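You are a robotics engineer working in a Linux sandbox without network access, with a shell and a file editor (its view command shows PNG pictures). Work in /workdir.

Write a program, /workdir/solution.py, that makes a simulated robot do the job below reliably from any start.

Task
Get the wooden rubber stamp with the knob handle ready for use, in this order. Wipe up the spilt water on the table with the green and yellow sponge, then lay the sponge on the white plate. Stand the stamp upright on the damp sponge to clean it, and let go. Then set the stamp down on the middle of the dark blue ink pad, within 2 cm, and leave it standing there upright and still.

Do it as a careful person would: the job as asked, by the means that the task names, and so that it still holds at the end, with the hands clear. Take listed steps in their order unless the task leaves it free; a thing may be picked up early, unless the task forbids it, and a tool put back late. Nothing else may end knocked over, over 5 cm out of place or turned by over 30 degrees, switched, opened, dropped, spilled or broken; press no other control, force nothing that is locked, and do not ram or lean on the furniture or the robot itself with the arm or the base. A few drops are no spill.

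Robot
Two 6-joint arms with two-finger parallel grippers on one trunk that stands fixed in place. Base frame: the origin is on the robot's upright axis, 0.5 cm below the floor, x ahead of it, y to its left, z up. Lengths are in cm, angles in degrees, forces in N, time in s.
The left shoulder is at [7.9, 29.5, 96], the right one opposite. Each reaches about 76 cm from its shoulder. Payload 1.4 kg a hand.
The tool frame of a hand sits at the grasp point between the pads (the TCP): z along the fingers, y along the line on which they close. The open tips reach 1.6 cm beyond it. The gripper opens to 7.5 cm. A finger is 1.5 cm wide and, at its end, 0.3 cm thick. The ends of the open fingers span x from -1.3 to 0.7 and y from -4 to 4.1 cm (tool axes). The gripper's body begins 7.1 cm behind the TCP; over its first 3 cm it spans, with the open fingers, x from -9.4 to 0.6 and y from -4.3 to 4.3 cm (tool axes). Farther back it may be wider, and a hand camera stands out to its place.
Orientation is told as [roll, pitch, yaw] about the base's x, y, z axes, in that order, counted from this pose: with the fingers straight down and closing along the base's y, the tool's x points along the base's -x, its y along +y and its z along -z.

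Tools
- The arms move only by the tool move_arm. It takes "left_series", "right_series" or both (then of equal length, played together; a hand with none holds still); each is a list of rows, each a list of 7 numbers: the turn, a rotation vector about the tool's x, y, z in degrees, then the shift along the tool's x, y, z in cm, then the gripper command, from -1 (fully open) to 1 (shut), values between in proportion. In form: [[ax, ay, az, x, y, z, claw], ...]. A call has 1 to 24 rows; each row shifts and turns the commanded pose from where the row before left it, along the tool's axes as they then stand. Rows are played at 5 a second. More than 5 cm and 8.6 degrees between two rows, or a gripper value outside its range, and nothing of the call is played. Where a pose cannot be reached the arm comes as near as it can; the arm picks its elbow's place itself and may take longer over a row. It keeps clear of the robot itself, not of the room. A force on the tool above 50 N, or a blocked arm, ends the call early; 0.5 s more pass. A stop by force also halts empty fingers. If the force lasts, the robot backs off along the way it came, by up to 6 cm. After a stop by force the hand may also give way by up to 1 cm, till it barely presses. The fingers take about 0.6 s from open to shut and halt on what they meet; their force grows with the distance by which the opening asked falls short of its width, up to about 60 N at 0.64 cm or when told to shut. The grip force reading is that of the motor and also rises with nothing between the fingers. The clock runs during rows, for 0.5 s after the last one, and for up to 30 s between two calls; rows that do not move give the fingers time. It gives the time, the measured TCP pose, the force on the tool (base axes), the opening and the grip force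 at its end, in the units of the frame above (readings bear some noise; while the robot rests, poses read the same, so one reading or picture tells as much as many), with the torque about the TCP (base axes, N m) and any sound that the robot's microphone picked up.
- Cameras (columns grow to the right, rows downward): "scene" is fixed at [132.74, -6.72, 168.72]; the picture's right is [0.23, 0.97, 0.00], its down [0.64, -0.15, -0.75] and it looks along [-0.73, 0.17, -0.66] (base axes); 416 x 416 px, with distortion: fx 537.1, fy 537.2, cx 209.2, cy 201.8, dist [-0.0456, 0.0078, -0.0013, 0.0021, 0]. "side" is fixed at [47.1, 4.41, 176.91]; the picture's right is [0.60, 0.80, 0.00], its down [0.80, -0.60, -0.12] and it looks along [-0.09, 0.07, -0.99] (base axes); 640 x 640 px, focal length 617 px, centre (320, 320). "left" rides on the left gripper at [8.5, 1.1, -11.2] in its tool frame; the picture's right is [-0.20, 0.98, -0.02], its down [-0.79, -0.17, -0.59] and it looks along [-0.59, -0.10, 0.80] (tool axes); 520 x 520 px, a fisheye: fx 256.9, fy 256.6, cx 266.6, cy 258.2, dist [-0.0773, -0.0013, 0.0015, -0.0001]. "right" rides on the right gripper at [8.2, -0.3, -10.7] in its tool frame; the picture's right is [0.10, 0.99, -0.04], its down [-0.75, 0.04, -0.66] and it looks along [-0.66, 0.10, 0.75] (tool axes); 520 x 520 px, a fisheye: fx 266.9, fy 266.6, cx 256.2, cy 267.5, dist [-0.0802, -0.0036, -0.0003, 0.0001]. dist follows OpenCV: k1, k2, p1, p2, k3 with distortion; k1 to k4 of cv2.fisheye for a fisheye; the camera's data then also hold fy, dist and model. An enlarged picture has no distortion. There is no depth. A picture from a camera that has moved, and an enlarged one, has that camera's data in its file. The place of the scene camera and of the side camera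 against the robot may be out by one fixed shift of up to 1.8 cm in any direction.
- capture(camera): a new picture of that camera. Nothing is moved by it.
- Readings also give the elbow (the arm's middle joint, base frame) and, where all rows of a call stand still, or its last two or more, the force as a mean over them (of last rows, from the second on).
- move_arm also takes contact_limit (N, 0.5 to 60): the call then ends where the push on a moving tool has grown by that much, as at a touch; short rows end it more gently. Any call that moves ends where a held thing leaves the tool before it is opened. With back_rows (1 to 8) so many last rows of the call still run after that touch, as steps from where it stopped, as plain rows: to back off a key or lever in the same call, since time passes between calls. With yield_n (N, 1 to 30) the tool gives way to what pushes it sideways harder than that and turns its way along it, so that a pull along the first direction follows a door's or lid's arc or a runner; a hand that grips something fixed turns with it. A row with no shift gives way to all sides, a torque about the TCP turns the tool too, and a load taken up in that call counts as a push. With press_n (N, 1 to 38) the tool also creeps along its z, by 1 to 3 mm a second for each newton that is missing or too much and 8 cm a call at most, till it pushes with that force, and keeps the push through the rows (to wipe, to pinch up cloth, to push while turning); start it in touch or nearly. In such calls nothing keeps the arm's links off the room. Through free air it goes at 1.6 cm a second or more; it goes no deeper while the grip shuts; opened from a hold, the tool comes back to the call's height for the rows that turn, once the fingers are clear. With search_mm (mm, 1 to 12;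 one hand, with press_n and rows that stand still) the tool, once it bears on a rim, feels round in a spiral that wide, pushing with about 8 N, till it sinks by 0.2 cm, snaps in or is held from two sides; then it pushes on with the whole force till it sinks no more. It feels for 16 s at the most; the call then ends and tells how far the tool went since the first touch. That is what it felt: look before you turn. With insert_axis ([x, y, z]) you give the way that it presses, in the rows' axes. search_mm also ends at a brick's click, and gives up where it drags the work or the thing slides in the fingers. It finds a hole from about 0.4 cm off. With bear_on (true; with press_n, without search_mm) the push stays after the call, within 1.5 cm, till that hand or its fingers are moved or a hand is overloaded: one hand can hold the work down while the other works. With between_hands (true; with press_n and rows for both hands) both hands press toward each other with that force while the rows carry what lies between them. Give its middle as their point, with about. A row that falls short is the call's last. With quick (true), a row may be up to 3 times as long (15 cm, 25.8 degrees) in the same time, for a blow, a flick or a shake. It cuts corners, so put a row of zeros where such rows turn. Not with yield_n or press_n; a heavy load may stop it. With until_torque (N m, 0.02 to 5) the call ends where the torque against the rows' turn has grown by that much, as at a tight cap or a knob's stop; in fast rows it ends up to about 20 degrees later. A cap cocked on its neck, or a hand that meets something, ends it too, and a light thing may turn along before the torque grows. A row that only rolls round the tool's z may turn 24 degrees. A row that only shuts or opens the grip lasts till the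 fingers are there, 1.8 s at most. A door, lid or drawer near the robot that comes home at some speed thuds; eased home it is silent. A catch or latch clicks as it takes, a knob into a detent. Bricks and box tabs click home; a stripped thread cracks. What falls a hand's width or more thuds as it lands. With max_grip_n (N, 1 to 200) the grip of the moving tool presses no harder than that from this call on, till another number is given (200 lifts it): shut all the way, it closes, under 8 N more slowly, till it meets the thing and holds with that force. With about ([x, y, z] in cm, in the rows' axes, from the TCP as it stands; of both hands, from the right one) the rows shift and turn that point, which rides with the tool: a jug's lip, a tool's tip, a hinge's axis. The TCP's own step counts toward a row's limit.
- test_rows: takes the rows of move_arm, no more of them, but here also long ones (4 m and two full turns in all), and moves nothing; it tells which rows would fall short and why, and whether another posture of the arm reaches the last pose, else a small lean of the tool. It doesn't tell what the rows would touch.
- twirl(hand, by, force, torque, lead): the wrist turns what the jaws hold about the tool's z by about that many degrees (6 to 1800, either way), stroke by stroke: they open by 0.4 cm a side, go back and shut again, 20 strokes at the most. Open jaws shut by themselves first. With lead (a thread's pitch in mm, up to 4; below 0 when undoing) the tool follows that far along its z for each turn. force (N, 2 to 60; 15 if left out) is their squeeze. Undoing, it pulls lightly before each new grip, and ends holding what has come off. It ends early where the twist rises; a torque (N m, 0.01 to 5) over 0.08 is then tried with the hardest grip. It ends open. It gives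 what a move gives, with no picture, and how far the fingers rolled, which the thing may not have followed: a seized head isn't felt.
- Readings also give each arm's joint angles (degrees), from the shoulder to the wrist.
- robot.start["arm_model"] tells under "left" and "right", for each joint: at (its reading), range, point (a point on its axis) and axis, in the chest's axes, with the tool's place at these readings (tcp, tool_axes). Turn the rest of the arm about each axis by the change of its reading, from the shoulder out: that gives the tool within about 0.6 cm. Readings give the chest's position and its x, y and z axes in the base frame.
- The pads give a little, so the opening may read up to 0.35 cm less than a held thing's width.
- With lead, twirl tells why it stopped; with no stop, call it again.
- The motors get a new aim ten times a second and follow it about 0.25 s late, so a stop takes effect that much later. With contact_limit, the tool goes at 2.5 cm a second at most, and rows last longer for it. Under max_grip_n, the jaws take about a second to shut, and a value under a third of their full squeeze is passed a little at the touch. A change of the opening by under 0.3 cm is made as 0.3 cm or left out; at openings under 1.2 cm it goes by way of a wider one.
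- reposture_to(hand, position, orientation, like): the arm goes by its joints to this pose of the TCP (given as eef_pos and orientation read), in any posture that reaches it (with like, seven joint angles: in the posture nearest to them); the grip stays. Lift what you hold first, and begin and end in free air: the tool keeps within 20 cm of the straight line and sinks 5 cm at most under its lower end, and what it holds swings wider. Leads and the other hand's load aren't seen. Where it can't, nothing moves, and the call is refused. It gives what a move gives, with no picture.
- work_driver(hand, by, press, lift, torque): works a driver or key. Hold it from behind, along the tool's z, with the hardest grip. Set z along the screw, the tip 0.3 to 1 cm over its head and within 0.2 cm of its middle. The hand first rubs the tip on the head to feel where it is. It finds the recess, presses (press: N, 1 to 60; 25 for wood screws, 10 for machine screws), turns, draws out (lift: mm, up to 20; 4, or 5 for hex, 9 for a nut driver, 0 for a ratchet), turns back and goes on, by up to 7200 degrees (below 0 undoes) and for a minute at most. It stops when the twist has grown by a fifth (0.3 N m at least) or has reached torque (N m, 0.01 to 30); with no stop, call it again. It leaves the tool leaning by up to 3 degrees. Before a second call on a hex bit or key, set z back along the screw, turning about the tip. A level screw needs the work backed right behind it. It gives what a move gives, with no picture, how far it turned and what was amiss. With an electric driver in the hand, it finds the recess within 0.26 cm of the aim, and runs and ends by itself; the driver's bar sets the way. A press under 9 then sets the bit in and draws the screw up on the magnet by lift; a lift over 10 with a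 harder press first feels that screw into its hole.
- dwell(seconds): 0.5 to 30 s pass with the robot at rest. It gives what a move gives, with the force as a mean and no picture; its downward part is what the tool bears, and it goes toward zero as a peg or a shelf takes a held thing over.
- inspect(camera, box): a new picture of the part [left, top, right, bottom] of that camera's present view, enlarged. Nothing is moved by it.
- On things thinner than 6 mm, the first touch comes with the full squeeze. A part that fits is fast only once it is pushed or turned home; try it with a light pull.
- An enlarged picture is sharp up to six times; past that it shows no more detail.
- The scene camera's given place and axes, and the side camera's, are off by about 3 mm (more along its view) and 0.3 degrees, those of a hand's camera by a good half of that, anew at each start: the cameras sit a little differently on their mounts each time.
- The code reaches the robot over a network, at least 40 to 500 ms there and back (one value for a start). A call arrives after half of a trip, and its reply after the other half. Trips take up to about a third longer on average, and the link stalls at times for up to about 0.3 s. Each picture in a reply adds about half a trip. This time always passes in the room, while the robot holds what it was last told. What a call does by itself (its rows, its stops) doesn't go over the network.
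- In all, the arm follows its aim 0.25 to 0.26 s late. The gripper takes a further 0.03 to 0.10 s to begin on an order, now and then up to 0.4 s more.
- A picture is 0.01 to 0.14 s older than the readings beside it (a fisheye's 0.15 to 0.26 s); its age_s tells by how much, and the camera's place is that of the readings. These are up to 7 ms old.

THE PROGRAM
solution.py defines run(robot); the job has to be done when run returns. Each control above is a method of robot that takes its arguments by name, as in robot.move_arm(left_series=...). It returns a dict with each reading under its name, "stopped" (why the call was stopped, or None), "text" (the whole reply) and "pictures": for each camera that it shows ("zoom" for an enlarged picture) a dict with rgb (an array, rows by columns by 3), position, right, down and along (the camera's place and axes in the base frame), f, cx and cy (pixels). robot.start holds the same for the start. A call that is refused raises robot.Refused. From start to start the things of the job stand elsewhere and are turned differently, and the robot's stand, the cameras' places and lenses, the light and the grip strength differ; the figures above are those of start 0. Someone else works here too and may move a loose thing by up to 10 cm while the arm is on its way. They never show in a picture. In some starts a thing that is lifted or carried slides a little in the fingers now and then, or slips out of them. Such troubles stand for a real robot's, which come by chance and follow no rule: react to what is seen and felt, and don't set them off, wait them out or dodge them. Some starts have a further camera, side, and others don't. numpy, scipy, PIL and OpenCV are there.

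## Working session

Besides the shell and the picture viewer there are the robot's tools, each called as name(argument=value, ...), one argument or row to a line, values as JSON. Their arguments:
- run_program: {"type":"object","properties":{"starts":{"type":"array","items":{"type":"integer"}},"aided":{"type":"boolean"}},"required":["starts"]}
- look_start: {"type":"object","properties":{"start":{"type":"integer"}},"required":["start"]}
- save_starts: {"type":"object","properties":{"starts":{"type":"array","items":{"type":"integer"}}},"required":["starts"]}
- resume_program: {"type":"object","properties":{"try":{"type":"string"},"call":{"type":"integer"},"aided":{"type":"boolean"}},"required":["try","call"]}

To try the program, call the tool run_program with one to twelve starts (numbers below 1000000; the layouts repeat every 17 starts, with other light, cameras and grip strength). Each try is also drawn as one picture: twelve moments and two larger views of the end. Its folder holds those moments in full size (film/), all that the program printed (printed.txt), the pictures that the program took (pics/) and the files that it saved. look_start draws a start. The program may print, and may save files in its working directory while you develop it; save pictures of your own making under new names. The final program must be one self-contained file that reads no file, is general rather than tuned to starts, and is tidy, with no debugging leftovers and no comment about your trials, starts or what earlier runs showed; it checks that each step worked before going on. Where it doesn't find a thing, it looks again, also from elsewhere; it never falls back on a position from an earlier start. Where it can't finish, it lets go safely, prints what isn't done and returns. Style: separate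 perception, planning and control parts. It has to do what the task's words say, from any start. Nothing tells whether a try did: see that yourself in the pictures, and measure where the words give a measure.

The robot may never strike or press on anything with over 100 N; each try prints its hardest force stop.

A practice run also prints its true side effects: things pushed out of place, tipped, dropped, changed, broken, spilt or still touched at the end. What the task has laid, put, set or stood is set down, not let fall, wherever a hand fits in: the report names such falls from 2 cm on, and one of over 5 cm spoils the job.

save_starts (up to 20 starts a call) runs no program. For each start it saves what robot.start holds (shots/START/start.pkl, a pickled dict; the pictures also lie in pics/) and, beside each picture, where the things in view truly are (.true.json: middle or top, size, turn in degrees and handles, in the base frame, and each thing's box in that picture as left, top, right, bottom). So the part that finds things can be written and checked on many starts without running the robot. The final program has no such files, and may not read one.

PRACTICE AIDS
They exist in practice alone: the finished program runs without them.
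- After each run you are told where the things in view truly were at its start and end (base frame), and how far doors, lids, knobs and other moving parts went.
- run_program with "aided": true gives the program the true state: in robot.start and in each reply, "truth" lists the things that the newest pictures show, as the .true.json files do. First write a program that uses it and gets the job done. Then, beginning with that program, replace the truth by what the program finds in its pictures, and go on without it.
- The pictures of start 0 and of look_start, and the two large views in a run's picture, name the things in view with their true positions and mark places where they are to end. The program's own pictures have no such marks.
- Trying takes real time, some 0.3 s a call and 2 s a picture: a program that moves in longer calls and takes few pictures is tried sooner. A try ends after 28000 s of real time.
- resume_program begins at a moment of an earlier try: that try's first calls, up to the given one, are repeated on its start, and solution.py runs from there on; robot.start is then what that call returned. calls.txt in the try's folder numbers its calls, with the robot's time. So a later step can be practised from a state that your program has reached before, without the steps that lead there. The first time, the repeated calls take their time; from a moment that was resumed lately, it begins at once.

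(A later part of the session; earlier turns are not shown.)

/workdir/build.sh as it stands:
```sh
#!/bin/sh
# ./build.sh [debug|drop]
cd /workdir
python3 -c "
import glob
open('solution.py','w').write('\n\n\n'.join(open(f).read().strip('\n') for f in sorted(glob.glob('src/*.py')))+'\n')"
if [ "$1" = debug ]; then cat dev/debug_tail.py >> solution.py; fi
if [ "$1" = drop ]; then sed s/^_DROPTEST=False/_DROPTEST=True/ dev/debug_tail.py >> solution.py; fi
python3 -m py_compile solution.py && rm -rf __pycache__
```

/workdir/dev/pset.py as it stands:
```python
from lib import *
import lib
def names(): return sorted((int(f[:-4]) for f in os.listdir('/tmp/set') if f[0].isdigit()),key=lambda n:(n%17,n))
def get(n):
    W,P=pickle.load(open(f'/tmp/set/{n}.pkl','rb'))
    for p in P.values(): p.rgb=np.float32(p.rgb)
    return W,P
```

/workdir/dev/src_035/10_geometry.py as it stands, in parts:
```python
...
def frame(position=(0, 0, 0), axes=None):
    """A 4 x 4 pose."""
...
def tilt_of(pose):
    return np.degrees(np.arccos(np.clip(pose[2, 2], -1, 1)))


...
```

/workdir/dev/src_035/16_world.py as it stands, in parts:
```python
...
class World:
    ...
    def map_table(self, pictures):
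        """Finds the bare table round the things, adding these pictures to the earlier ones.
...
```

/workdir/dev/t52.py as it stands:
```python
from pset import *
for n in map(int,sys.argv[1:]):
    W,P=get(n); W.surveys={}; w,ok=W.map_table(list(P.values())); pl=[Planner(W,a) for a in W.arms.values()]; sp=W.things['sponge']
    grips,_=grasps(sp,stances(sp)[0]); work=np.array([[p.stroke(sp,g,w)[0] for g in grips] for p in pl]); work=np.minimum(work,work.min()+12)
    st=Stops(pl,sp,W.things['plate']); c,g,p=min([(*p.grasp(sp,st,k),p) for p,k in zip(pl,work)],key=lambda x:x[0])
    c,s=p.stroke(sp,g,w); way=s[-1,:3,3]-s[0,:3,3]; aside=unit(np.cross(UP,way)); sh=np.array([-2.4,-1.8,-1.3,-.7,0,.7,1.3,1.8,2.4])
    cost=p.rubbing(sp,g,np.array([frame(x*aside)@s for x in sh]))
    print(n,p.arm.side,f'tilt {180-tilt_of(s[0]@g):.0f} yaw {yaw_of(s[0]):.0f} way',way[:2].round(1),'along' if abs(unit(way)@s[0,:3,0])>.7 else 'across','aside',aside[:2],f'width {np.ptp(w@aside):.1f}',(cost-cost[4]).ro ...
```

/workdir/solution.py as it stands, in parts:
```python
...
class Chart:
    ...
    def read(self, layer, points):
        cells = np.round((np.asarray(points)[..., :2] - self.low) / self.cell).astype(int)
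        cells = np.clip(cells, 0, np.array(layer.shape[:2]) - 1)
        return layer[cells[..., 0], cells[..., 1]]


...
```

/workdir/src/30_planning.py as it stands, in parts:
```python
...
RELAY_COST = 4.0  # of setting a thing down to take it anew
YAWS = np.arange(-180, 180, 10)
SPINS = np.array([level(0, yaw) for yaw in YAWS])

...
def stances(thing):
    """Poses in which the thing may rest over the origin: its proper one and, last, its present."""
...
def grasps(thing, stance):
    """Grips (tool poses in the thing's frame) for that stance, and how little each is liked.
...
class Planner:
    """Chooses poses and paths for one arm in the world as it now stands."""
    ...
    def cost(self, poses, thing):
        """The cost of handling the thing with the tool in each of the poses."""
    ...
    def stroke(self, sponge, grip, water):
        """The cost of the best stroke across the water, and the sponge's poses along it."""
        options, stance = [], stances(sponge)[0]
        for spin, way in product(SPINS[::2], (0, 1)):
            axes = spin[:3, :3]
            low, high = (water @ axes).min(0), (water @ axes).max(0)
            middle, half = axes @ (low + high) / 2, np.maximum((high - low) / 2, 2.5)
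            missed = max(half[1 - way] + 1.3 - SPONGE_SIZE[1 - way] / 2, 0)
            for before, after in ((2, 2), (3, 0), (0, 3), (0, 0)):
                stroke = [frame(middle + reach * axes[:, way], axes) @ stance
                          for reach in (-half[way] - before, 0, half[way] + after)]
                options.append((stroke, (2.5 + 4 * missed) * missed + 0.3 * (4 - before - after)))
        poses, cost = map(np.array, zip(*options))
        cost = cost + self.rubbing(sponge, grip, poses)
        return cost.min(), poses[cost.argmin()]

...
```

View /workdir/pics/m.png

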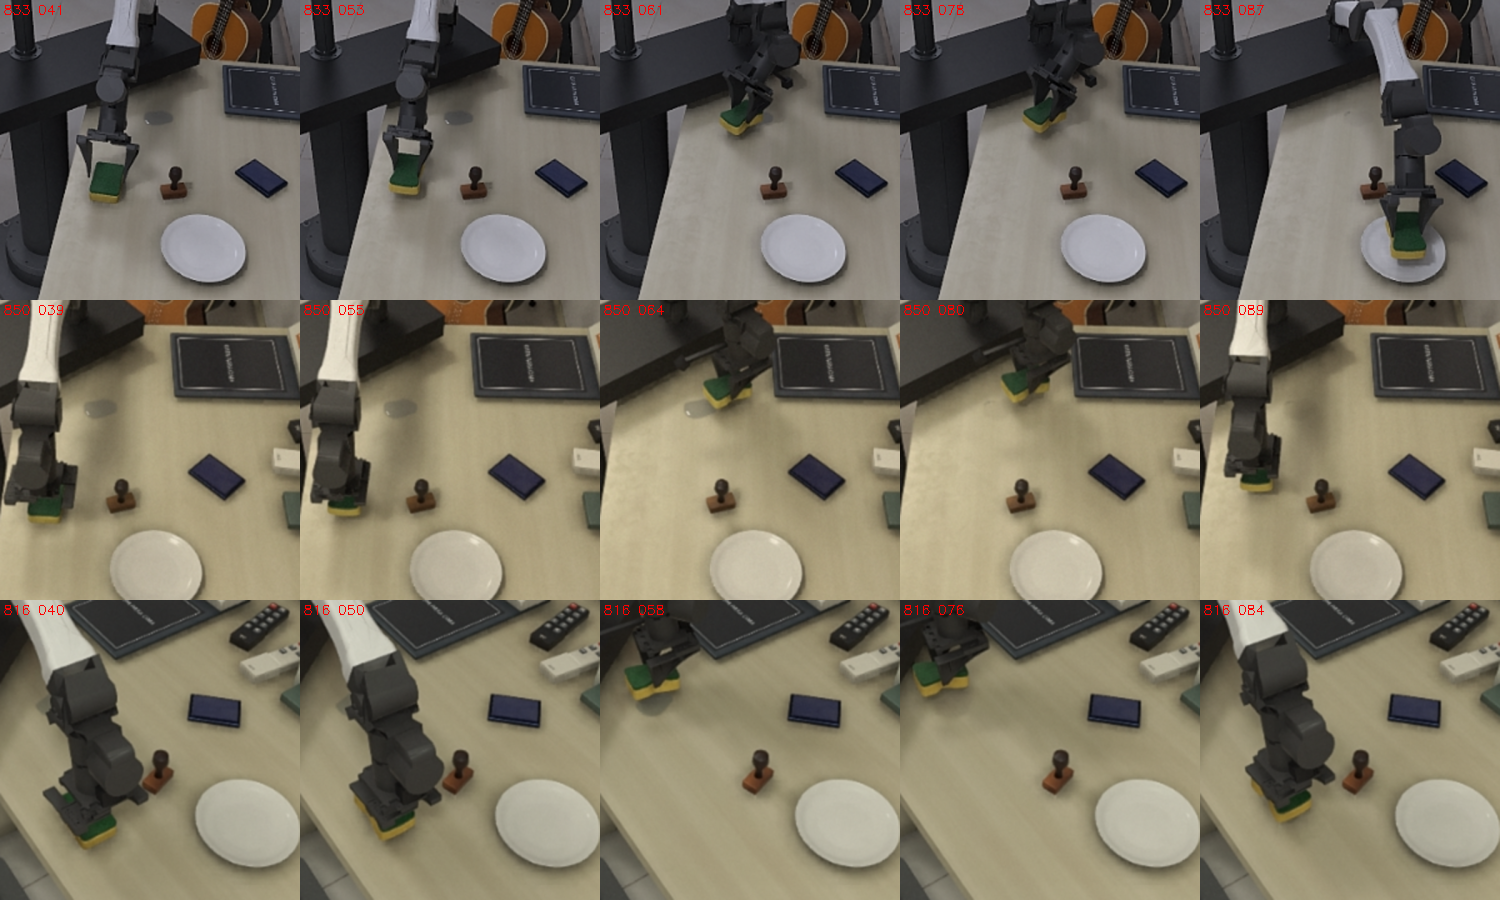

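```bash
cd /workdir/dev && cat > t56.py <<'E'
from pset import *
print([n for n in names() if n%17 in (0,14)])
for n in map(int,sys.argv[1:]):
    W,P=get(n); W.surveys={}; w,ok=W.map_table(list(P.values())); pl=[Planner(W,a) for a in W.arms.values()]; sp=W.things['sponge']
    stance=stances(sp)[0]; grips,dis=grasps(sp,stance); p=pl[0]; m=w.mean(0); print(n,m)
    for k in (9,10,11,13,15):
        g=grips[k]; print(' tilt',round(180-tilt_of(g)))
        for yaw,spin in zip(YAWS,SPINS):
            ax=spin[:3,:3]
            cy=p.cost(np.array([frame(m+s*ax[:,1],ax)@stance@g for s in (-5,-3.2,-2,-1.3,0,1.3,2,3.2,5)]),sp)
            cx=p.cost(np.array([frame(m+s*ax[:,0],ax)@stance@g for s in (-5,-3.2,-1,0,1,3.2,5)]),sp)
            if np.isfinite(cy[4]): print('   ',yaw,'across',cy.round(1),'along',cx.round(1))
E
python3 t56.py 833 850
```

```text
[0, 102, 221, 408, 510, 612, 714, 731, 816, 833, 850, 14, 116, 320, 524, 728]
833 [27.69 23.2  76.42]
 tilt 0
    -180 across [0.  0.  0.  0.  0.  0.  0.  0.1 0.1] along [0.  0.  0.  0.  0.3 1.1 2.2]
    -170 across [0.2 0.1 0.1 0.1 0.1 0.1 0.1 0.1 0.1] along [0.  0.1 0.1 0.1 0.3 1.  1. ]
    -160 across [0.7 0.4 0.2 0.1 0.1 0.1 0.2 0.2 0.2] along [0.1 0.1 0.1 0.1 0.3 0.9 0.9]
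    -150 across [0.9 0.5 0.3 0.2 0.2 0.2 0.2 0.3 0.3] along [0.1 0.2 0.2 0.2 0.3 0.8 1.3]
    -140 across [1.2 0.5 0.3 0.3 0.3 0.3 0.3 0.3 0.4] along [0.2 0.2 0.3 0.3 0.3 0.6 2.8]
    -130 across [inf 1.  0.4 0.4 0.4 0.4 0.4 0.5 0.5] along [0.3 0.3 0.4 0.4 0.4 0.6 4.3]
    -120 across [inf 5.2 1.2 0.5 0.6 0.6 0.6 0.6 0.6] along [0.4 0.4 0.5 0.6 0.6 1.2 4.3]
    -110 across [inf inf 3.1 1.3 0.7 0.7 0.7 0.7 0.8] along [0.5 0.6 0.7 0.7 0.8 1.3 3.2]
    -100 across [inf inf 5.4 2.4 0.9 0.9 0.9 0.9 0.9] along [0.7 0.7 0.9 0.9 1.  1.2 1.8]
    -90 across [inf inf 6.1 2.9 1.2 1.1 1.1 1.1 1.1] along [0.8 0.9 1.1 1.2 1.2 1.4 2.3]
    -80 across [inf inf inf inf 2.8 1.5 1.4 1.3 1.3] along [7.3 4.8 3.1 2.8 3.  inf inf]
    80 across [0.7 0.7 0.7 0.7 3.6 inf inf inf inf] along [inf inf 4.4 3.6 2.9 1.7 1.1]
    90 across [0.6 0.5 0.5 0.5 0.5 2.9 inf inf inf] along [0.4 0.4 0.5 0.5 0.5 0.6 0.7]
    100 across [0.4 0.4 0.4 0.4 0.3 1.5 4.4 inf inf] along [0.3 0.3 0.3 0.3 0.4 0.4 0.7]
    110 across [0.3 0.3 0.3 0.3 0.2 0.9 2.8 inf inf] along [0.2 0.2 0.2 0.2 0.3 0.6 1.9]
    120 across [0.2 0.2 0.2 0.2 0.2 0.2 1.1 inf inf] along [0.1 0.1 0.1 0.2 0.2 0.7 3.4]
    130 across [0.2 0.1 0.1 0.1 0.1 0.1 0.1 1.4 inf] along [0.1 0.1 0.1 0.1 0.1 0.3 4. ]
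    140 across [0.1 0.1 0.1 0.1 0.  0.  0.  0.  1.5] along [0.  0.  0.  0.  0.  0.1 3.1]
    150 across [0.1 0.  0.  0.  0.  0.  0.  0.  0.4] along [0.  0.  0.  0.  0.  0.6 2.5]
    160 across [0.  0.  0.  0.  0.  0.  0.  0.1 0.4] along [ 0.  0.  0.  0.  0.  1. inf]
    170 across [0.  0.  0.  0.  0.  0.  0.  0.1 0.2] along [0.  0.  0.  0.  0.2 1.  inf]
 tilt 10
    -150 across [inf inf inf inf 4.2 2.6 1.8 0.8 0.4] along [0.2 0.2 2.  4.2 inf inf inf]
    -140 across [inf inf inf 4.5 2.5 0.9 0.6 0.5 0.5] along [0.3 0.3 0.9 2.5 4.3 inf inf]
    -130 across [inf inf 3.7 2.5 0.8 0.6 0.6 0.6 0.6] along [0.4 0.4 0.5 0.8 1.8 4.7 inf]
    -120 across [inf inf 3.1 1.4 0.7 0.8 0.8 0.8 0.8] along [0.5 0.6 0.7 0.7 0.8 3.1 inf]
    -110 across [inf inf 5.8 2.7 0.9 0.9 0.9 0.9 1. ] along [0.7 0.8 0.9 0.9 1.  2.7 5.6]
    -100 across [inf inf inf 3.4 1.2 1.2 1.1 1.1 1.1] along [0.9 1.  1.1 1.2 1.3 1.8 2.8]
    -90 across [inf inf 6.7 3.3 1.4 1.4 1.4 1.4 1.3] along [1.1 1.2 1.3 1.4 1.8 3.7 inf]
    80 across [0.9 0.9 0.9 0.9 3.1 inf inf inf inf] along [inf inf 3.8 3.1 2.4 1.4 1.2]
    90 across [0.7 0.7 0.7 0.7 0.7 2.9 inf inf inf] along [0.5 0.6 0.6 0.7 0.7 0.8 0.9]
    100 across [0.6 0.6 0.5 0.5 0.5 2.  5.4 inf inf] along [0.4 0.4 0.5 0.5 0.5 0.6 1.1]
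    110 across [0.5 0.4 0.4 0.4 0.3 1.8 4.8 inf inf] along [0.2 0.3 0.3 0.3 0.4 1.4 3.4]
    120 across [0.3 0.3 0.3 0.3 0.2 1.  2.8 inf inf] along [0.2 0.2 0.2 0.2 0.2 2.1 inf]
    130 across [0.2 0.2 0.2 0.2 0.1 0.1 0.9 4.4 inf] along [0.1 0.1 0.1 0.1 0.1 2.2 inf]
    140 across [0.1 0.1 0.1 0.1 0.1 1.1 2.2 inf inf] along [0.  0.1 0.1 0.1 0.9 inf inf]
    150 across [0.1 0.1 0.1 0.4 1.7 3.4 inf inf inf] along [0.  0.  0.1 1.7 3.9 inf inf]
    160 across [0.1 1.  1.9 2.6 3.9 inf inf inf inf] along [0.  0.  1.4 3.9 inf inf inf]
 tilt 20
    -120 across [inf inf inf inf 3.  1.2 1.1 1.1 1.1] along [0.8 0.9 1.8 3.  4.4 inf inf]
    -110 across [inf inf inf 5.  1.5 1.3 1.3 1.3 1.3] along [1.  1.2 1.3 1.5 2.1 5.  inf]
    -100 across [inf inf inf 5.  1.7 1.6 1.6 1.5 1.5] along [1.3 1.4 1.5 1.7 1.9 3.4 inf]
    -90 across [inf inf inf 5.6 4.2 3.5 3.2 2.7 2.3] along [1.5 1.7 3.  4.2 inf inf inf]
    70 across [1.5 1.5 1.5 1.7 4.8 inf inf inf inf] along [inf inf inf 4.8 3.7 1.9 2.8]
    80 across [1.3 1.3 1.3 1.3 2.  inf inf inf inf] along [4.5 3.5 2.4 2.  1.7 1.5 1.6]
    90 across [1.1 1.1 1.1 1.  1.  2.5 5.4 inf inf] along [0.8 0.8 1.  1.  1.1 1.2 1.3]
    100 across [0.9 0.9 0.8 0.8 0.8 2.8 7.4 inf inf] along [0.6 0.6 0.7 0.8 0.8 1.2 1.8]
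    110 across [0.7 0.7 0.6 0.6 0.6 3.3 inf inf inf] along [0.4 0.5 0.5 0.6 0.9 2.6 6.1]
    120 across [0.5 0.5 0.5 0.4 0.4 2.7 6.4 inf inf] along [0.3 0.3 0.4 0.4 1.  5.1 inf]
    130 across [0.4 0.3 0.3 0.3 1.1 4.4 inf inf inf] along [0.2 0.2 0.3 1.1 2.7 inf inf]
 tilt 35
    -110 across [inf inf inf inf 3.8 2.3 2.3 2.2 2.2] along [2.  2.1 2.7 3.8 5.2 inf inf]
    70 across [2.7 2.9 3.1 3.3 3.6 4.4 6.  inf inf] along [4.8 3.6 2.7 3.6 4.9 inf inf]
    80 across [2.2 2.2 2.2 2.3 2.3 3.5 6.2 inf inf] along [2.3 2.1 2.2 2.3 2.3 3.2 5.5]
    90 across [2.  2.  2.  2.  2.  3.2 6.1 inf inf] along [1.6 1.7 1.9 2.  2.1 2.2 2.4]
    100 across [1.8 1.7 1.7 1.7 1.6 4.7 inf inf inf] along [1.2 1.4 1.6 1.6 1.9 2.5 3.3]
    110 across [1.5 1.4 1.4 1.3 1.8 6.9 inf inf inf] along [0.9 1.  1.2 1.8 2.6 6.1 inf]
    120 across [1.2 1.1 1.  1.  2.  inf inf inf inf] along [0.6 0.7 0.9 2.  3.5 inf inf]
 tilt 45
    80 across [3.3 3.4 3.6 3.7 4.  4.8 6.  inf inf] along [2.8 2.9 3.2 4.  5.5 inf inf]
    90 across [2.9 2.9 2.9 2.9 2.9 4.1 7.  inf inf] along [2.4 2.6 2.8 2.9 3.  4.6 inf]
    100 across [2.6 2.6 2.5 2.5 2.6 6.2 inf inf inf] along [1.9 2.1 2.4 2.6 2.9 3.7 4.5]
    110 across [2.2 2.2 2.1 2.1 3.1 inf inf inf inf] along [ 1.5  1.7  2.4  3.1  4.1 11.2  inf]
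    120 across [1.9 1.8 1.9 2.2 4.  inf inf inf inf] along [1.2 1.8 3.2 4.  6.7 inf inf]
850 [26.88 21.24 76.17]
 tilt 0
    -180 across [0.  0.  0.  0.  0.  0.  0.  0.1 0.1] along [0.  0.  0.  0.  0.2 0.8 1.2]
    -170 across [0.2 0.1 0.1 0.1 0.1 0.1 0.1 0.1 0.1] along [0.  0.1 0.1 0.1 0.3 0.7 0.7]
    -160 across [0.5 0.3 0.1 0.1 0.1 0.1 0.2 0.2 0.2] along [0.1 0.1 0.1 0.1 0.2 0.6 0.6]
    -150 across [0.6 0.3 0.2 0.2 0.2 0.2 0.2 0.3 0.3] along [0.1 0.2 0.2 0.2 0.2 0.6 1. ]
    -140 across [0.9 0.3 0.3 0.3 0.3 0.3 0.3 0.4 0.4] along [0.2 0.2 0.3 0.3 0.3 0.5 2.3]
    -130 across [8.3 0.8 0.4 0.4 0.4 0.4 0.5 0.5 0.5] along [0.3 0.3 0.4 0.4 0.5 0.5 3.6]
    -120 across [inf 4.4 0.9 0.5 0.6 0.6 0.6 0.6 0.6] along [0.4 0.5 0.5 0.6 0.6 1.  3.6]
    -110 across [inf inf 2.6 1.1 0.7 0.7 0.7 0.8 0.8] along [0.5 0.6 0.7 0.7 0.8 1.1 2.8]
    -100 across [inf inf 4.5 2.  0.9 0.9 0.9 0.9 0.9] along [0.7 0.8 0.9 0.9 1.  1.1 1.6]
    -90 across [inf inf 5.3 2.4 1.2 1.1 1.1 1.1 1.1] along [0.9 1.  1.1 1.2 1.2 1.4 2.5]
    -80 across [inf inf inf inf 2.5 1.5 1.5 1.4 1.3] along [5.7 4.2 2.7 2.5 3.1 inf inf]
    80 across [0.7 0.7 0.7 0.6 3.1 inf inf inf inf] along [inf inf 3.8 3.1 2.4 1.3 0.9]
    90 across [0.6 0.5 0.5 0.5 0.5 2.4 inf inf inf] along [0.3 0.4 0.4 0.5 0.5 0.6 0.7]
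    100 across [0.4 0.4 0.4 0.4 0.3 1.2 3.7 inf inf] along [0.2 0.3 0.3 0.3 0.4 0.4 0.6]
    110 across [0.3 0.3 0.3 0.3 0.2 0.6 2.3 inf inf] along [0.2 0.2 0.2 0.2 0.3 0.4 1.6]
    120 across [0.2 0.2 0.2 0.2 0.2 0.1 0.8 4.9 inf] along [0.1 0.1 0.1 0.2 0.2 0.4 2.7]
    130 across [0.2 0.1 0.1 0.1 0.1 0.1 0.1 1.  inf] along [0.1 0.1 0.1 0.1 0.1 0.2 3.3]
    140 across [0.1 0.1 0.1 0.1 0.  0.  0.  0.  1.1] along [0.  0.  0.  0.  0.  0.1 2.5]
    150 across [0.1 0.  0.  0.  0.  0.  0.  0.1 0.4] along [0.  0.  0.  0.  0.  0.5 3.4]
    160 across [0.  0.  0.  0.  0.  0.  0.  0.1 0.3] along [0.  0.  0.  0.  0.  0.6 inf]
    170 across [0.  0.  0.  0.  0.  0.  0.  0.  0.1] along [0.  0.  0.  0.  0.1 0.9 inf]
 tilt 10
    -150 across [inf inf inf inf 3.4 2.  1.3 0.6 0.4] along [0.2 0.2 1.5 3.4 inf inf inf]
    -140 across [inf inf 4.3 3.4 1.7 0.6 0.5 0.5 0.5] along [0.3 0.3 0.6 1.7 3.3 inf inf]
    -130 across [inf 4.7 2.5 1.4 0.6 0.6 0.6 0.6 0.6] along [0.4 0.5 0.5 0.6 1.1 3.6 inf]
    -120 across [inf inf 2.5 1.1 0.7 0.8 0.8 0.8 0.8] along [0.5 0.6 0.7 0.7 0.8 2.6 inf]
    -110 across [inf inf 4.8 2.2 0.9 0.9 1.  1.  1. ] along [0.7 0.8 0.9 0.9 1.  2.3 4.7]
    -100 across [inf inf 6.1 2.9 1.2 1.2 1.2 1.1 1.1] along [0.9 1.  1.1 1.2 1.2 1.6 2.4]
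    -90 across [inf inf 5.8 2.8 1.5 1.4 1.4 1.4 1.3] along [1.1 1.2 1.4 1.5 1.9 3.9 inf]
    80 across [0.9 0.9 0.9 0.9 2.6 inf inf inf inf] along [inf 5.3 3.2 2.6 2.  1.2 1.1]
    90 across [0.7 0.7 0.7 0.7 0.7 2.4 inf inf inf] along [0.5 0.5 0.6 0.7 0.7 0.8 0.9]
    100 across [0.6 0.6 0.5 0.5 0.5 1.6 4.6 inf inf] along [0.4 0.4 0.5 0.5 0.5 0.6 0.9]
    110 across [0.5 0.4 0.4 0.4 0.3 1.4 4.  inf inf] along [0.2 0.3 0.3 0.3 0.4 1.1 2.7]
    120 across [0.3 0.3 0.3 0.3 0.2 0.7 2.3 inf inf] along [0.2 0.2 0.2 0.2 0.2 1.7 6. ]
    130 across [0.2 0.2 0.2 0.2 0.1 0.1 0.6 3.5 inf] along [0.1 0.1 0.1 0.1 0.1 1.7 inf]
    140 across [0.1 0.1 0.1 0.1 0.2 1.5 2.6 inf inf] along [0.  0.1 0.1 0.2 1.3 inf inf]
    150 across [0.1 0.1 0.2 0.6 2.  3.6 inf inf inf] along [0.  0.  0.3 2.  inf inf inf]
    160 across [0.2 1.2 2.1 2.7 3.8 inf inf inf inf] along [0.  0.  1.6 3.8 inf inf inf]
 tilt 20
    -120 across [inf inf inf 4.8 1.9 1.1 1.1 1.1 1.1] along [0.8 0.9 1.3 1.9 3.2 inf inf]
    -110 across [inf inf inf 4.3 1.4 1.3 1.3 1.3 1.3] along [1.1 1.2 1.3 1.4 1.8 4.4 inf]
    -100 across [inf inf inf 4.4 1.6 1.6 1.6 1.5 1.5] along [1.3 1.4 1.5 1.6 1.7 3.4 inf]
    -90 across [inf inf inf inf 4.4 3.6 3.3 2.9 2.4] along [1.5 1.7 3.2 4.4 inf inf inf]
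    70 across [1.5 1.5 1.5 1.5 4.1 inf inf inf inf] along [inf inf 5.4 4.1 3.1 1.8 2.6]
    80 across [1.3 1.3 1.3 1.3 1.6 5.5 inf inf inf] along [3.9 2.9 1.9 1.6 1.5 1.5 1.6]
    90 across [1.1 1.1 1.1 1.  1.  2.1 4.6 inf inf] along [0.8 0.8 1.  1.  1.1 1.2 1.3]
    100 across [0.9 0.9 0.8 0.8 0.8 2.3 6.  inf inf] along [0.6 0.6 0.7 0.8 0.8 1.1 1.6]
    110 across [0.7 0.7 0.6 0.6 0.6 2.7 7.4 inf inf] along [0.4 0.5 0.5 0.6 0.7 2.2 5.2]
    120 across [0.5 0.5 0.5 0.4 0.4 2.2 5.5 inf inf] along [0.3 0.3 0.4 0.4 0.7 4.3 inf]
    130 across [0.4 0.3 0.3 0.3 1.7 6.5 inf inf inf] along [0.2 0.2 0.6 1.7 4.1 inf inf]
 tilt 35
    -110 across [inf inf inf inf 3.4 2.3 2.3 2.2 2.2] along [2.  2.1 2.5 3.4 4.7 inf inf]
    70 across [2.7 2.8 3.  3.1 3.4 4.1 5.5 inf inf] along [4.4 3.2 2.6 3.4 4.6 inf inf]
    80 across [2.2 2.2 2.2 2.3 2.3 3.2 5.5 inf inf] along [2.1 2.  2.2 2.3 2.3 3.  5.2]
    90 across [2.  2.  2.  2.  2.  2.8 5.3 inf inf] along [1.6 1.7 1.9 2.  2.1 2.2 2.4]
    100 across [ 1.8  1.7  1.7  1.7  1.6  4.  11.7  inf  inf] along [1.2 1.4 1.6 1.6 1.8 2.4 3. ]
    110 across [1.5 1.4 1.4 1.3 1.6 6.1 inf inf inf] along [ 0.9  1.   1.2  1.6  2.3  5.4 15.5]
    120 across [1.2 1.1 1.  1.  1.7 6.9 inf inf inf] along [0.6 0.7 0.8 1.7 3.  inf inf]
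 tilt 45
    80 across [3.2 3.3 3.5 3.6 3.8 4.4 5.4 inf inf] along [2.8 2.9 3.1 3.8 5.1 inf inf]
    90 across [2.9 2.9 2.9 2.9 2.9 3.7 6.2 inf inf] along [2.4 2.6 2.8 2.9 3.  3.6 6.8]
    100 across [ 2.6  2.6  2.5  2.5  2.5  5.6 15.6  inf  inf] along [1.9 2.1 2.4 2.5 2.8 3.5 4.2]
    110 across [ 2.2  2.2  2.1  2.1  2.9 11.9  inf  inf  inf] along [1.4 1.7 2.2 2.9 3.7 9.4 inf]
    120 across [1.8 1.7 1.9 2.1 3.8 inf inf inf inf] along [1.1 1.7 2.9 3.8 6.  inf inf]
```

```bash
cd /workdir && cp -r src dev/src_037 && cp solution.py dev/plain_037.py && cd dev && L=$(python3 -c "
from pset import *
d={}
for n in names(): d[n%17]=n
print(*sorted({0,714,731,816,833,850}|set(d.values()),key=lambda n:(n%17,n)))") && echo $L > /tmp/L && (time python3 t52.py $L) 2>&1 | tee /tmp/old.txt
cd /workdir && python3 - <<'E'
p='src/30_planning.py'; s=open(p).read()
a="for spin, way in product(SPINS[::2], (0, 1)):"; b="for spin, way in product(SPINS, (0, 1)):"
assert s.count(a)==1; s=s.replace(a,b)
a="for before, after in ((2, 2), (3, 0), (0, 3), (0, 0)):"; b="for before, after in OVERRUNS:"
assert s.count(a)==1; s=s.replace(a,b)
a="YAWS = np.arange(-180, 180, 10)\n"
b="# How far the sponge's middle may run past the water at either end of a stroke.\nOVERRUNS = (2, 2), (3, 0), (0, 3), (0, 0), (3, -1.3), (-1.3, 3)\n"+a
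assert s.count(a)==1; s=s.replace(a,b)
a="""                options.append((stroke, (2.5 + 4 * missed) * missed + 0.3 * (4 - before - after)))
"""
b="""                shortness = 0.3 * (4 - before - after) - 2 * min(before, after, 0)
                options.append((stroke, (2.5 + 4 * missed) * missed + shortness))
"""
assert s.count(a)==1; s=s.replace(a,b)
open(p,'w').write(s)
E
cd dev && (time python3 t52.py $(cat /tmp/L)) 2>&1 | tee /tmp/new.txt
```

```text
0 left tilt 10 yaw 140 way [-6.6 -7.8] across aside [ 0.77 -0.64] width 5.9 [ inf  inf  inf  inf  0.  -1.4 -2.4 -3.2 -3.8]
714 left tilt 10 yaw -120 way [ 7.4 -4.3] across aside [0.5  0.87] width 7.4 [ inf  inf  inf  inf  0.  -2.  -2.9 -3.5 -4.1]
731 left tilt 10 yaw 140 way [-6.6 -7.8] across aside [ 0.77 -0.64] width 5.9 [ inf  inf  inf  1.7  0.  -1.3 -2.2 -2.5 -2.5]
816 left tilt 10 yaw 140 way [-6.6 -7.8] across aside [ 0.77 -0.64] width 5.9 [ inf  inf  inf  inf  0.  -1.1 -2.1 -2.8 -3.3]
833 left tilt 45 yaw 100 way [-1.7  9.6] along aside [-0.98 -0.17] width 6.4 [-0.7 -1.1 -1.2 -1.1  0.   3.2  inf  inf  inf]
850 left tilt 10 yaw -120 way [ 7.4 -4.3] across aside [0.5  0.87] width 7.2 [ inf  inf  inf  inf  0.  -2.2 -3.5 -4.2 -4.8]
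511 right tilt 28 yaw -120 way [ 7.4 -4.3] across aside [0.5  0.87] width 7.4 [1.7 0.8 0.4 0.1 0.  0.8 2.2 5.4 inf]
614 right tilt 28 yaw 60 way [-7.  4.] across aside [-0.5  -0.87] width 7.2 [ 0.7  0.3  0.1 -0.   0.   0.   0.   0.   0. ]
513 right tilt 28 yaw 80 way [-9.6  1.7] across aside [-0.17 -0.98] width 6.9 [ inf  2.   1.1  0.5  0.  -0.2 -0.2 -0.2 -0.1]
616 left tilt 0 yaw -20 way [ 3.9 10.6] across aside [-0.94  0.34] width 5.5 [-0. -0. -0. -0.  0.  0.  0.  0.  0.]
515 right tilt 35 yaw 80 way [-8.6  1.5] across aside [-0.17 -0.98] width 6.9 [ inf  2.2  1.3  0.5  0.  -0.2 -0.   0.1  0.3]
516 left tilt 0 yaw -180 way [  0.  -10.5] across aside [1. 0.] width 6.0 [ 2.5  0.8  0.1  0.   0.  -0.1 -0.2 -0.2 -0.2]
721 left tilt 0 yaw -140 way [ 3.6 -4.3] across aside [0.77 0.64] width 7.0 [  inf   inf   inf   inf   0.   -8.2  -9.3  -9.7 -10.3]
620 right tilt 20 yaw 60 way [-7.  4.] across aside [-0.5  -0.87] width 6.9 [inf inf inf 1.1 0.  0.1 1.  1.9 3.1]
519 right tilt 28 yaw -120 way [ 8.  -4.6] across aside [0.5  0.87] width 7.2 [ 0.   0.   0.   0.   0.  -0.   0.1  0.3  0.7]
622 left tilt 0 yaw -180 way [  0. -10.] across aside [1. 0.] width 6.5 [ 2.1  0.7  0.5  0.3  0.  -0.1 -0.1  0.2  0.8]
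640 left tilt 0 yaw -180 way [ 0.  -9.5] across aside [1. 0.] width 6.5 [ inf  inf  inf  1.5  0.  -0.3 -0.3 -0.4 -0.6]
624 right tilt 28 yaw 60 way [-7.2  4.1] across aside [-0.5  -0.87] width 7.1 [inf inf inf 1.6 0.  0.9 2.2 inf inf]
625 right tilt 40 yaw 40 way [-6.4  7.6] across aside [-0.77 -0.64] width 7.0 [ 0.1 -0.  -0.  -0.   0.   0.   0.3  1.   2.4]
728 left tilt 0 yaw -180 way [  0.  -10.5] across aside [1. 0.] width 6.5 [ 2.6  2.   1.6  0.9  0.  -0.6 -0.8 -0.8 -0.8]
627 left tilt 28 yaw 0 way [0.  9.5] across aside [-1.  0.] width 7.0 [ 0.3  0.1  0.  -0.   0.   0.   0.   0.   0. ]
628 right tilt 35 yaw 80 way [-9.5  1.7] across aside [-0.17 -0.98] width 7.0 [ 1.6  0.9  0.5  0.2  0.  -0.  -0.   0.   0. ]

real	0m52.957s
user	1m9.786s
sys	0m0.757s
0 left tilt 45 yaw 90 way [-7.2  0. ] across aside [ 0. -1.] width 7.0 [ 0.4  0.3  0.1  0.   0.  -0.  -0.1 -0.1 -0.1]
714 left tilt 10 yaw 130 way [-6.7 -5.6] across aside [ 0.64 -0.77] width 6.3 [ inf  4.3  2.4  1.1  0.  -0.3 -0.3 -0.3 -0.3]
731 left tilt 10 yaw 140 way [-6.6 -7.8] across aside [ 0.77 -0.64] width 5.9 [ inf  inf  inf  1.7  0.  -1.3 -2.2 -2.5 -2.5]
816 left tilt 10 yaw -130 way [ 6.8 -5.7] across aside [0.64 0.77] width 7.2 [ inf  inf  3.   1.1  0.  -1.  -1.6 -1.8 -2. ]
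833 left tilt 10 yaw 130 way [-6.7 -5.6] across aside [ 0.64 -0.77] width 6.5 [ inf  inf  3.3  1.4  0.  -0.9 -0.9 -1.  -1. ]
850 left tilt 45 yaw 90 way [-7.7  0. ] across aside [ 0. -1.] width 6.5 [ 0.1  0.1  0.1  0.   0.  -0.  -0.1 -0.1 -0.1]
511 right tilt 28 yaw -120 way [ 7.4 -4.3] across aside [0.5  0.87] width 7.4 [1.7 0.8 0.4 0.1 0.  0.8 2.2 5.4 inf]
614 right tilt 28 yaw 70 way [-7.8  2.8] across aside [-0.34 -0.94] width 7.0 [1.6 0.8 0.4 0.1 0.  0.  0.  0.  0. ]
513 right tilt 28 yaw 70 way [-8.8  3.2] across aside [-0.34 -0.94] width 7.1 [1.3 0.6 0.3 0.1 0.  0.  0.2 0.3 0.7]
616 left tilt 0 yaw -20 way [ 3.9 10.6] across aside [-0.94  0.34] width 5.5 [-0. -0. -0. -0.  0.  0.  0.  0.  0.]
515 right tilt 35 yaw 70 way [-7.8  2.9] across aside [-0.34 -0.94] width 7.1 [ 1.1  0.5  0.1 -0.1  0.   0.3  0.6  0.9  1.4]
516 left tilt 0 yaw -180 way [  0.  -10.5] across aside [1. 0.] width 6.0 [ 2.5  0.8  0.1  0.   0.  -0.1 -0.2 -0.2 -0.2]
721 right tilt 35 yaw 130 way [-5.4 -4.5] across aside [ 0.64 -0.77] width 5.6 [ inf  inf  inf  inf  0.  -0.9  0.3  4.   inf]
620 right tilt 20 yaw 60 way [-7.  4.] across aside [-0.5  -0.87] width 6.9 [inf inf inf 1.1 0.  0.1 1.  1.9 3.1]
519 right tilt 28 yaw -110 way [ 8.8 -3.2] across aside [0.34 0.94] width 7.0 [-0.  -0.  -0.  -0.   0.   0.2  0.5  1.   1.9]
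622 right tilt 20 yaw 60 way [-5.8  3.4] across aside [-0.5  -0.87] width 7.0 [inf inf inf inf 0.  0.4 inf inf inf]
640 left tilt 0 yaw -170 way [ 1.7 -9.4] across aside [0.98 0.17] width 6.8 [ inf  7.3  2.3  0.7  0.  -0.3 -0.3 -0.4 -0.5]
624 right tilt 28 yaw 60 way [-7.2  4.1] across aside [-0.5  -0.87] width 7.1 [inf inf inf 1.6 0.  0.9 2.2 inf inf]
625 right tilt 40 yaw 40 way [-6.4  7.6] across aside [-0.77 -0.64] width 7.0 [ 0.1 -0.  -0.  -0.   0.   0.   0.3  1.   2.4]
728 right tilt 20 yaw 60 way [-6.   3.5] across aside [-0.5  -0.87] width 7.2 [inf inf inf inf 0.  0.1 inf inf inf]
627 left tilt 28 yaw 0 way [0.  9.5] across aside [-1.  0.] width 7.0 [ 0.3  0.1  0.  -0.   0.   0.   0.   0.   0. ]
628 right tilt 35 yaw 80 way [-9.5  1.7] across aside [-0.17 -0.98] width 7.0 [ 1.6  0.9  0.5  0.2  0.  -0.  -0.   0.   0. ]

real	1m27.112s
user	1m43.602s
sys	0m0.745s
```

```bash
cd /workdir && python3 - <<'E'
p='src/30_planning.py'; s=open(p).read()
a="""                shortness = 0.3 * (4 - before - after) - 2 * min(before, after, 0)
                options.append((stroke, (2.5 + 4 * missed) * missed + shortness))
"""
b="""                shortness = 0.3 * (4 - before - after) - 4 * min(before, after, 0)
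                options.append((stroke, (5 + 10 * missed) * missed + shortness))
"""
assert s.count(a)==1; s=s.replace(a,b)
open(p,'w').write(s)
E
cd dev && sed -i "s/print(n,p.arm.side,f'tilt/print(n,p.arm.side,f'cost {c:.1f} tilt/" t52.py && python3 t52.py $(cat /tmp/L) 102 221 408 510 612 14 116 320 524 7 109 211 10 2>&1 | cut -c1-150
```

```text
0 left cost 4.3 tilt 10 yaw 140 way [-6.6 -7.8] across aside [ 0.77 -0.64] width 5.9 [ inf  inf  inf  inf  0.  -1.4 -2.4 -3.2 -3.8]
714 left cost 4.3 tilt 10 yaw 130 way [-7.7 -6.5] across aside [ 0.64 -0.77] width 6.3 [ inf  inf  inf  inf  0.  -2.  -3.1 -3.7 -3.8]
731 left cost 3.0 tilt 10 yaw 140 way [-6.6 -7.8] across aside [ 0.77 -0.64] width 5.9 [ inf  inf  inf  1.7  0.  -1.3 -2.2 -2.5 -2.5]
816 left cost 3.6 tilt 10 yaw 130 way [-7.6 -6.4] across aside [ 0.64 -0.77] width 6.3 [ inf  inf  inf  inf  0.  -1.5 -2.5 -3.  -3. ]
833 left cost 7.1 tilt 10 yaw 130 way [-6.7 -5.6] across aside [ 0.64 -0.77] width 6.5 [ inf  inf  3.3  1.4  0.  -0.9 -0.9 -1.  -1. ]
850 left cost 5.3 tilt 10 yaw -130 way [ 6.8 -5.7] across aside [0.64 0.77] width 7.2 [ inf  inf  inf  1.6  0.  -1.1 -1.9 -2.6 -3.2]
511 right cost 1.9 tilt 28 yaw -130 way [ 6.8 -5.7] across aside [0.64 0.77] width 7.2 [inf inf 2.6 1.2 0.  0.  0.6 1.6 3.4]
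614 right cost 0.7 tilt 28 yaw 70 way [-7.8  2.8] across aside [-0.34 -0.94] width 7.0 [1.6 0.8 0.4 0.1 0.  0.  0.  0.  0. ]
513 right cost 0.5 tilt 28 yaw 80 way [-9.6  1.7] across aside [-0.17 -0.98] width 6.9 [ inf  2.   1.1  0.5  0.  -0.2 -0.2 -0.2 -0.1]
616 left cost 0.0 tilt 0 yaw -20 way [ 3.9 10.6] across aside [-0.94  0.34] width 5.5 [-0. -0. -0. -0.  0.  0.  0.  0.  0.]
515 right cost 0.8 tilt 35 yaw 80 way [-8.6  1.5] across aside [-0.17 -0.98] width 6.9 [ inf  2.2  1.3  0.5  0.  -0.2 -0.   0.1  0.3]
516 left cost 0.4 tilt 0 yaw -180 way [  0.  -10.5] across aside [1. 0.] width 6.0 [ 2.5  0.8  0.1  0.   0.  -0.1 -0.2 -0.2 -0.2]
721 right cost 6.8 tilt 35 yaw 130 way [-5.4 -4.5] across aside [ 0.64 -0.77] width 5.6 [ inf  inf  inf  inf  0.  -0.9  0.3  4.   inf]
620 right cost 1.3 tilt 20 yaw 60 way [-7.  4.] across aside [-0.5  -0.87] width 6.9 [inf inf inf 1.1 0.  0.1 1.  1.9 3.1]
519 right cost 0.4 tilt 28 yaw -110 way [ 8.8 -3.2] across aside [0.34 0.94] width 7.0 [-0.  -0.  -0.  -0.   0.   0.2  0.5  1.   1.9]
622 left cost 0.2 tilt 0 yaw -180 way [  0. -10.] across aside [1. 0.] width 6.5 [ 2.1  0.7  0.5  0.3  0.  -0.1 -0.1  0.2  0.8]
640 left cost 1.2 tilt 0 yaw -170 way [ 1.7 -9.4] across aside [0.98 0.17] width 6.8 [ inf  7.3  2.3  0.7  0.  -0.3 -0.3 -0.4 -0.5]
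624 right cost 1.6 tilt 40 yaw 90 way [-9.  0.] across aside [ 0. -1.] width 6.5 [ 3.1  1.6  0.7 -0.   0.   0.   0.1  0.1  0.1]
625 right cost 0.7 tilt 40 yaw 80 way [-9.6  1.7] across aside [-0.17 -0.98] width 7.0 [ 0.1 -0.  -0.  -0.   0.   0.   0.   0.   0. ]
728 left cost 1.0 tilt 0 yaw -180 way [  0.  -10.5] across aside [1. 0.] width 6.5 [ 2.6  2.   1.6  0.9  0.  -0.6 -0.8 -0.8 -0.8]
627 left cost 0.4 tilt 28 yaw 0 way [0.  9.5] across aside [-1.  0.] width 7.0 [ 0.3  0.1  0.  -0.   0.   0.   0.   0.   0. ]
628 right cost 0.6 tilt 35 yaw 80 way [-9.5  1.7] across aside [-0.17 -0.98] width 7.0 [ 1.6  0.9  0.5  0.2  0.  -0.  -0.   0.   0. ]
102 left cost 4.8 tilt 10 yaw 130 way [-7.7 -6.5] across aside [ 0.64 -0.77] width 6.2 [ inf  inf  inf  inf  0.  -2.1 -3.3 -4.1 -4.3]
221 left cost 3.2 tilt 10 yaw 140 way [-6.7 -8. ] across aside [ 0.77 -0.64] width 6.2 [ inf  inf  inf  inf  0.  -1.4 -2.2 -2.6 -2.8]
408 left cost 3.5 tilt 10 yaw 130 way [-7.6 -6.4] across aside [ 0.64 -0.77] width 6.2 [ inf  inf  inf  inf  0.  -1.5 -2.6 -3.  -3. ]
510 left cost 2.1 tilt 10 yaw 130 way [-7.4 -6.2] across aside [ 0.64 -0.77] width 6.2 [ inf  inf  4.2  1.7  0.  -1.2 -1.5 -1.5 -1.5]
612 left cost 4.3 tilt 10 yaw 130 way [-7.7 -6.5] across aside [ 0.64 -0.77] width 6.3 [ inf  inf  inf  inf  0.  -1.9 -3.  -3.6 -3.8]
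14 left cost 0.9 tilt 0 yaw -180 way [  0. -10.] across aside [1. 0.] width 5.5 [ inf  1.9  0.5  0.4  0.  -0.5 -0.8 -0.8 -0.8]
116 left cost 1.4 tilt 0 yaw -180 way [  0. -11.] across aside [1. 0.] width 6.0 [ inf  1.7  0.6  0.5  0.  -0.6 -1.  -1.2 -1.2]
320 left cost 0.4 tilt 0 yaw -180 way [  0.  -10.5] across aside [1. 0.] width 6.0 [ 2.6  0.9  0.7  0.4  0.  -0.3 -0.3 -0.3 -0.3]
524 left cost 0.1 tilt 0 yaw -180 way [  0.  -10.5] across aside [1. 0.] width 6.0 [ 1.5  1.1  0.7  0.3  0.  -0.  -0.  -0.  -0. ]
7 right cost 7.3 tilt 35 yaw 130 way [-5.4 -4.6] across aside [ 0.64 -0.77] width 5.9 [ inf  inf  inf  inf  0.  -1.5 -0.3  2.6  inf]
109 right cost 7.0 tilt 35 yaw 130 way [-5.4 -4.6] across aside [ 0.64 -0.77] width 5.9 [ inf  inf  inf  inf  0.  -1.3 -0.2  2.3  inf]
211 right cost 6.3 tilt 35 yaw 130 way [-5.4 -4.5] across aside [ 0.64 -0.77] width 5.5 [ inf  inf  inf  inf  0.  -0.6  0.7  5.   inf]
10 left cost 0.5 tilt 0 yaw -180 way [  0.  -10.5] across aside [1. 0.] width 6.0 [ 2.8  1.1  0.6  0.4  0.  -0.3 -0.4 -0.2  0.4]
```

```bash
cd /workdir && ./build.sh && diff dev/plain_037.py solution.py; awk 'length>100' solution.py | wc -l; md5sum solution.py
```

```text
1144a1145,1146
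> # How far the sponge's middle may run past the water at either end of a stroke.
> OVERRUNS = (2, 2), (3, 0), (0, 3), (0, 0), (3, -1.3), (-1.3, 3)
1360c1362
<         for spin, way in product(SPINS[::2], (0, 1)):
---
>         for spin, way in product(SPINS, (0, 1)):
1365c1367
<             for before, after in ((2, 2), (3, 0), (0, 3), (0, 0)):
---
>             for before, after in OVERRUNS:
1368c1370,1371
<                 options.append((stroke, (2.5 + 4 * missed) * missed + 0.3 * (4 - before - after)))
---
>                 shortness = 0.3 * (4 - before - after) - 4 * min(before, after, 0)
>                 options.append((stroke, (5 + 10 * missed) * missed + shortness))
0
23b09a0e2b69581057ea519d0442f1cb  solution.py
```

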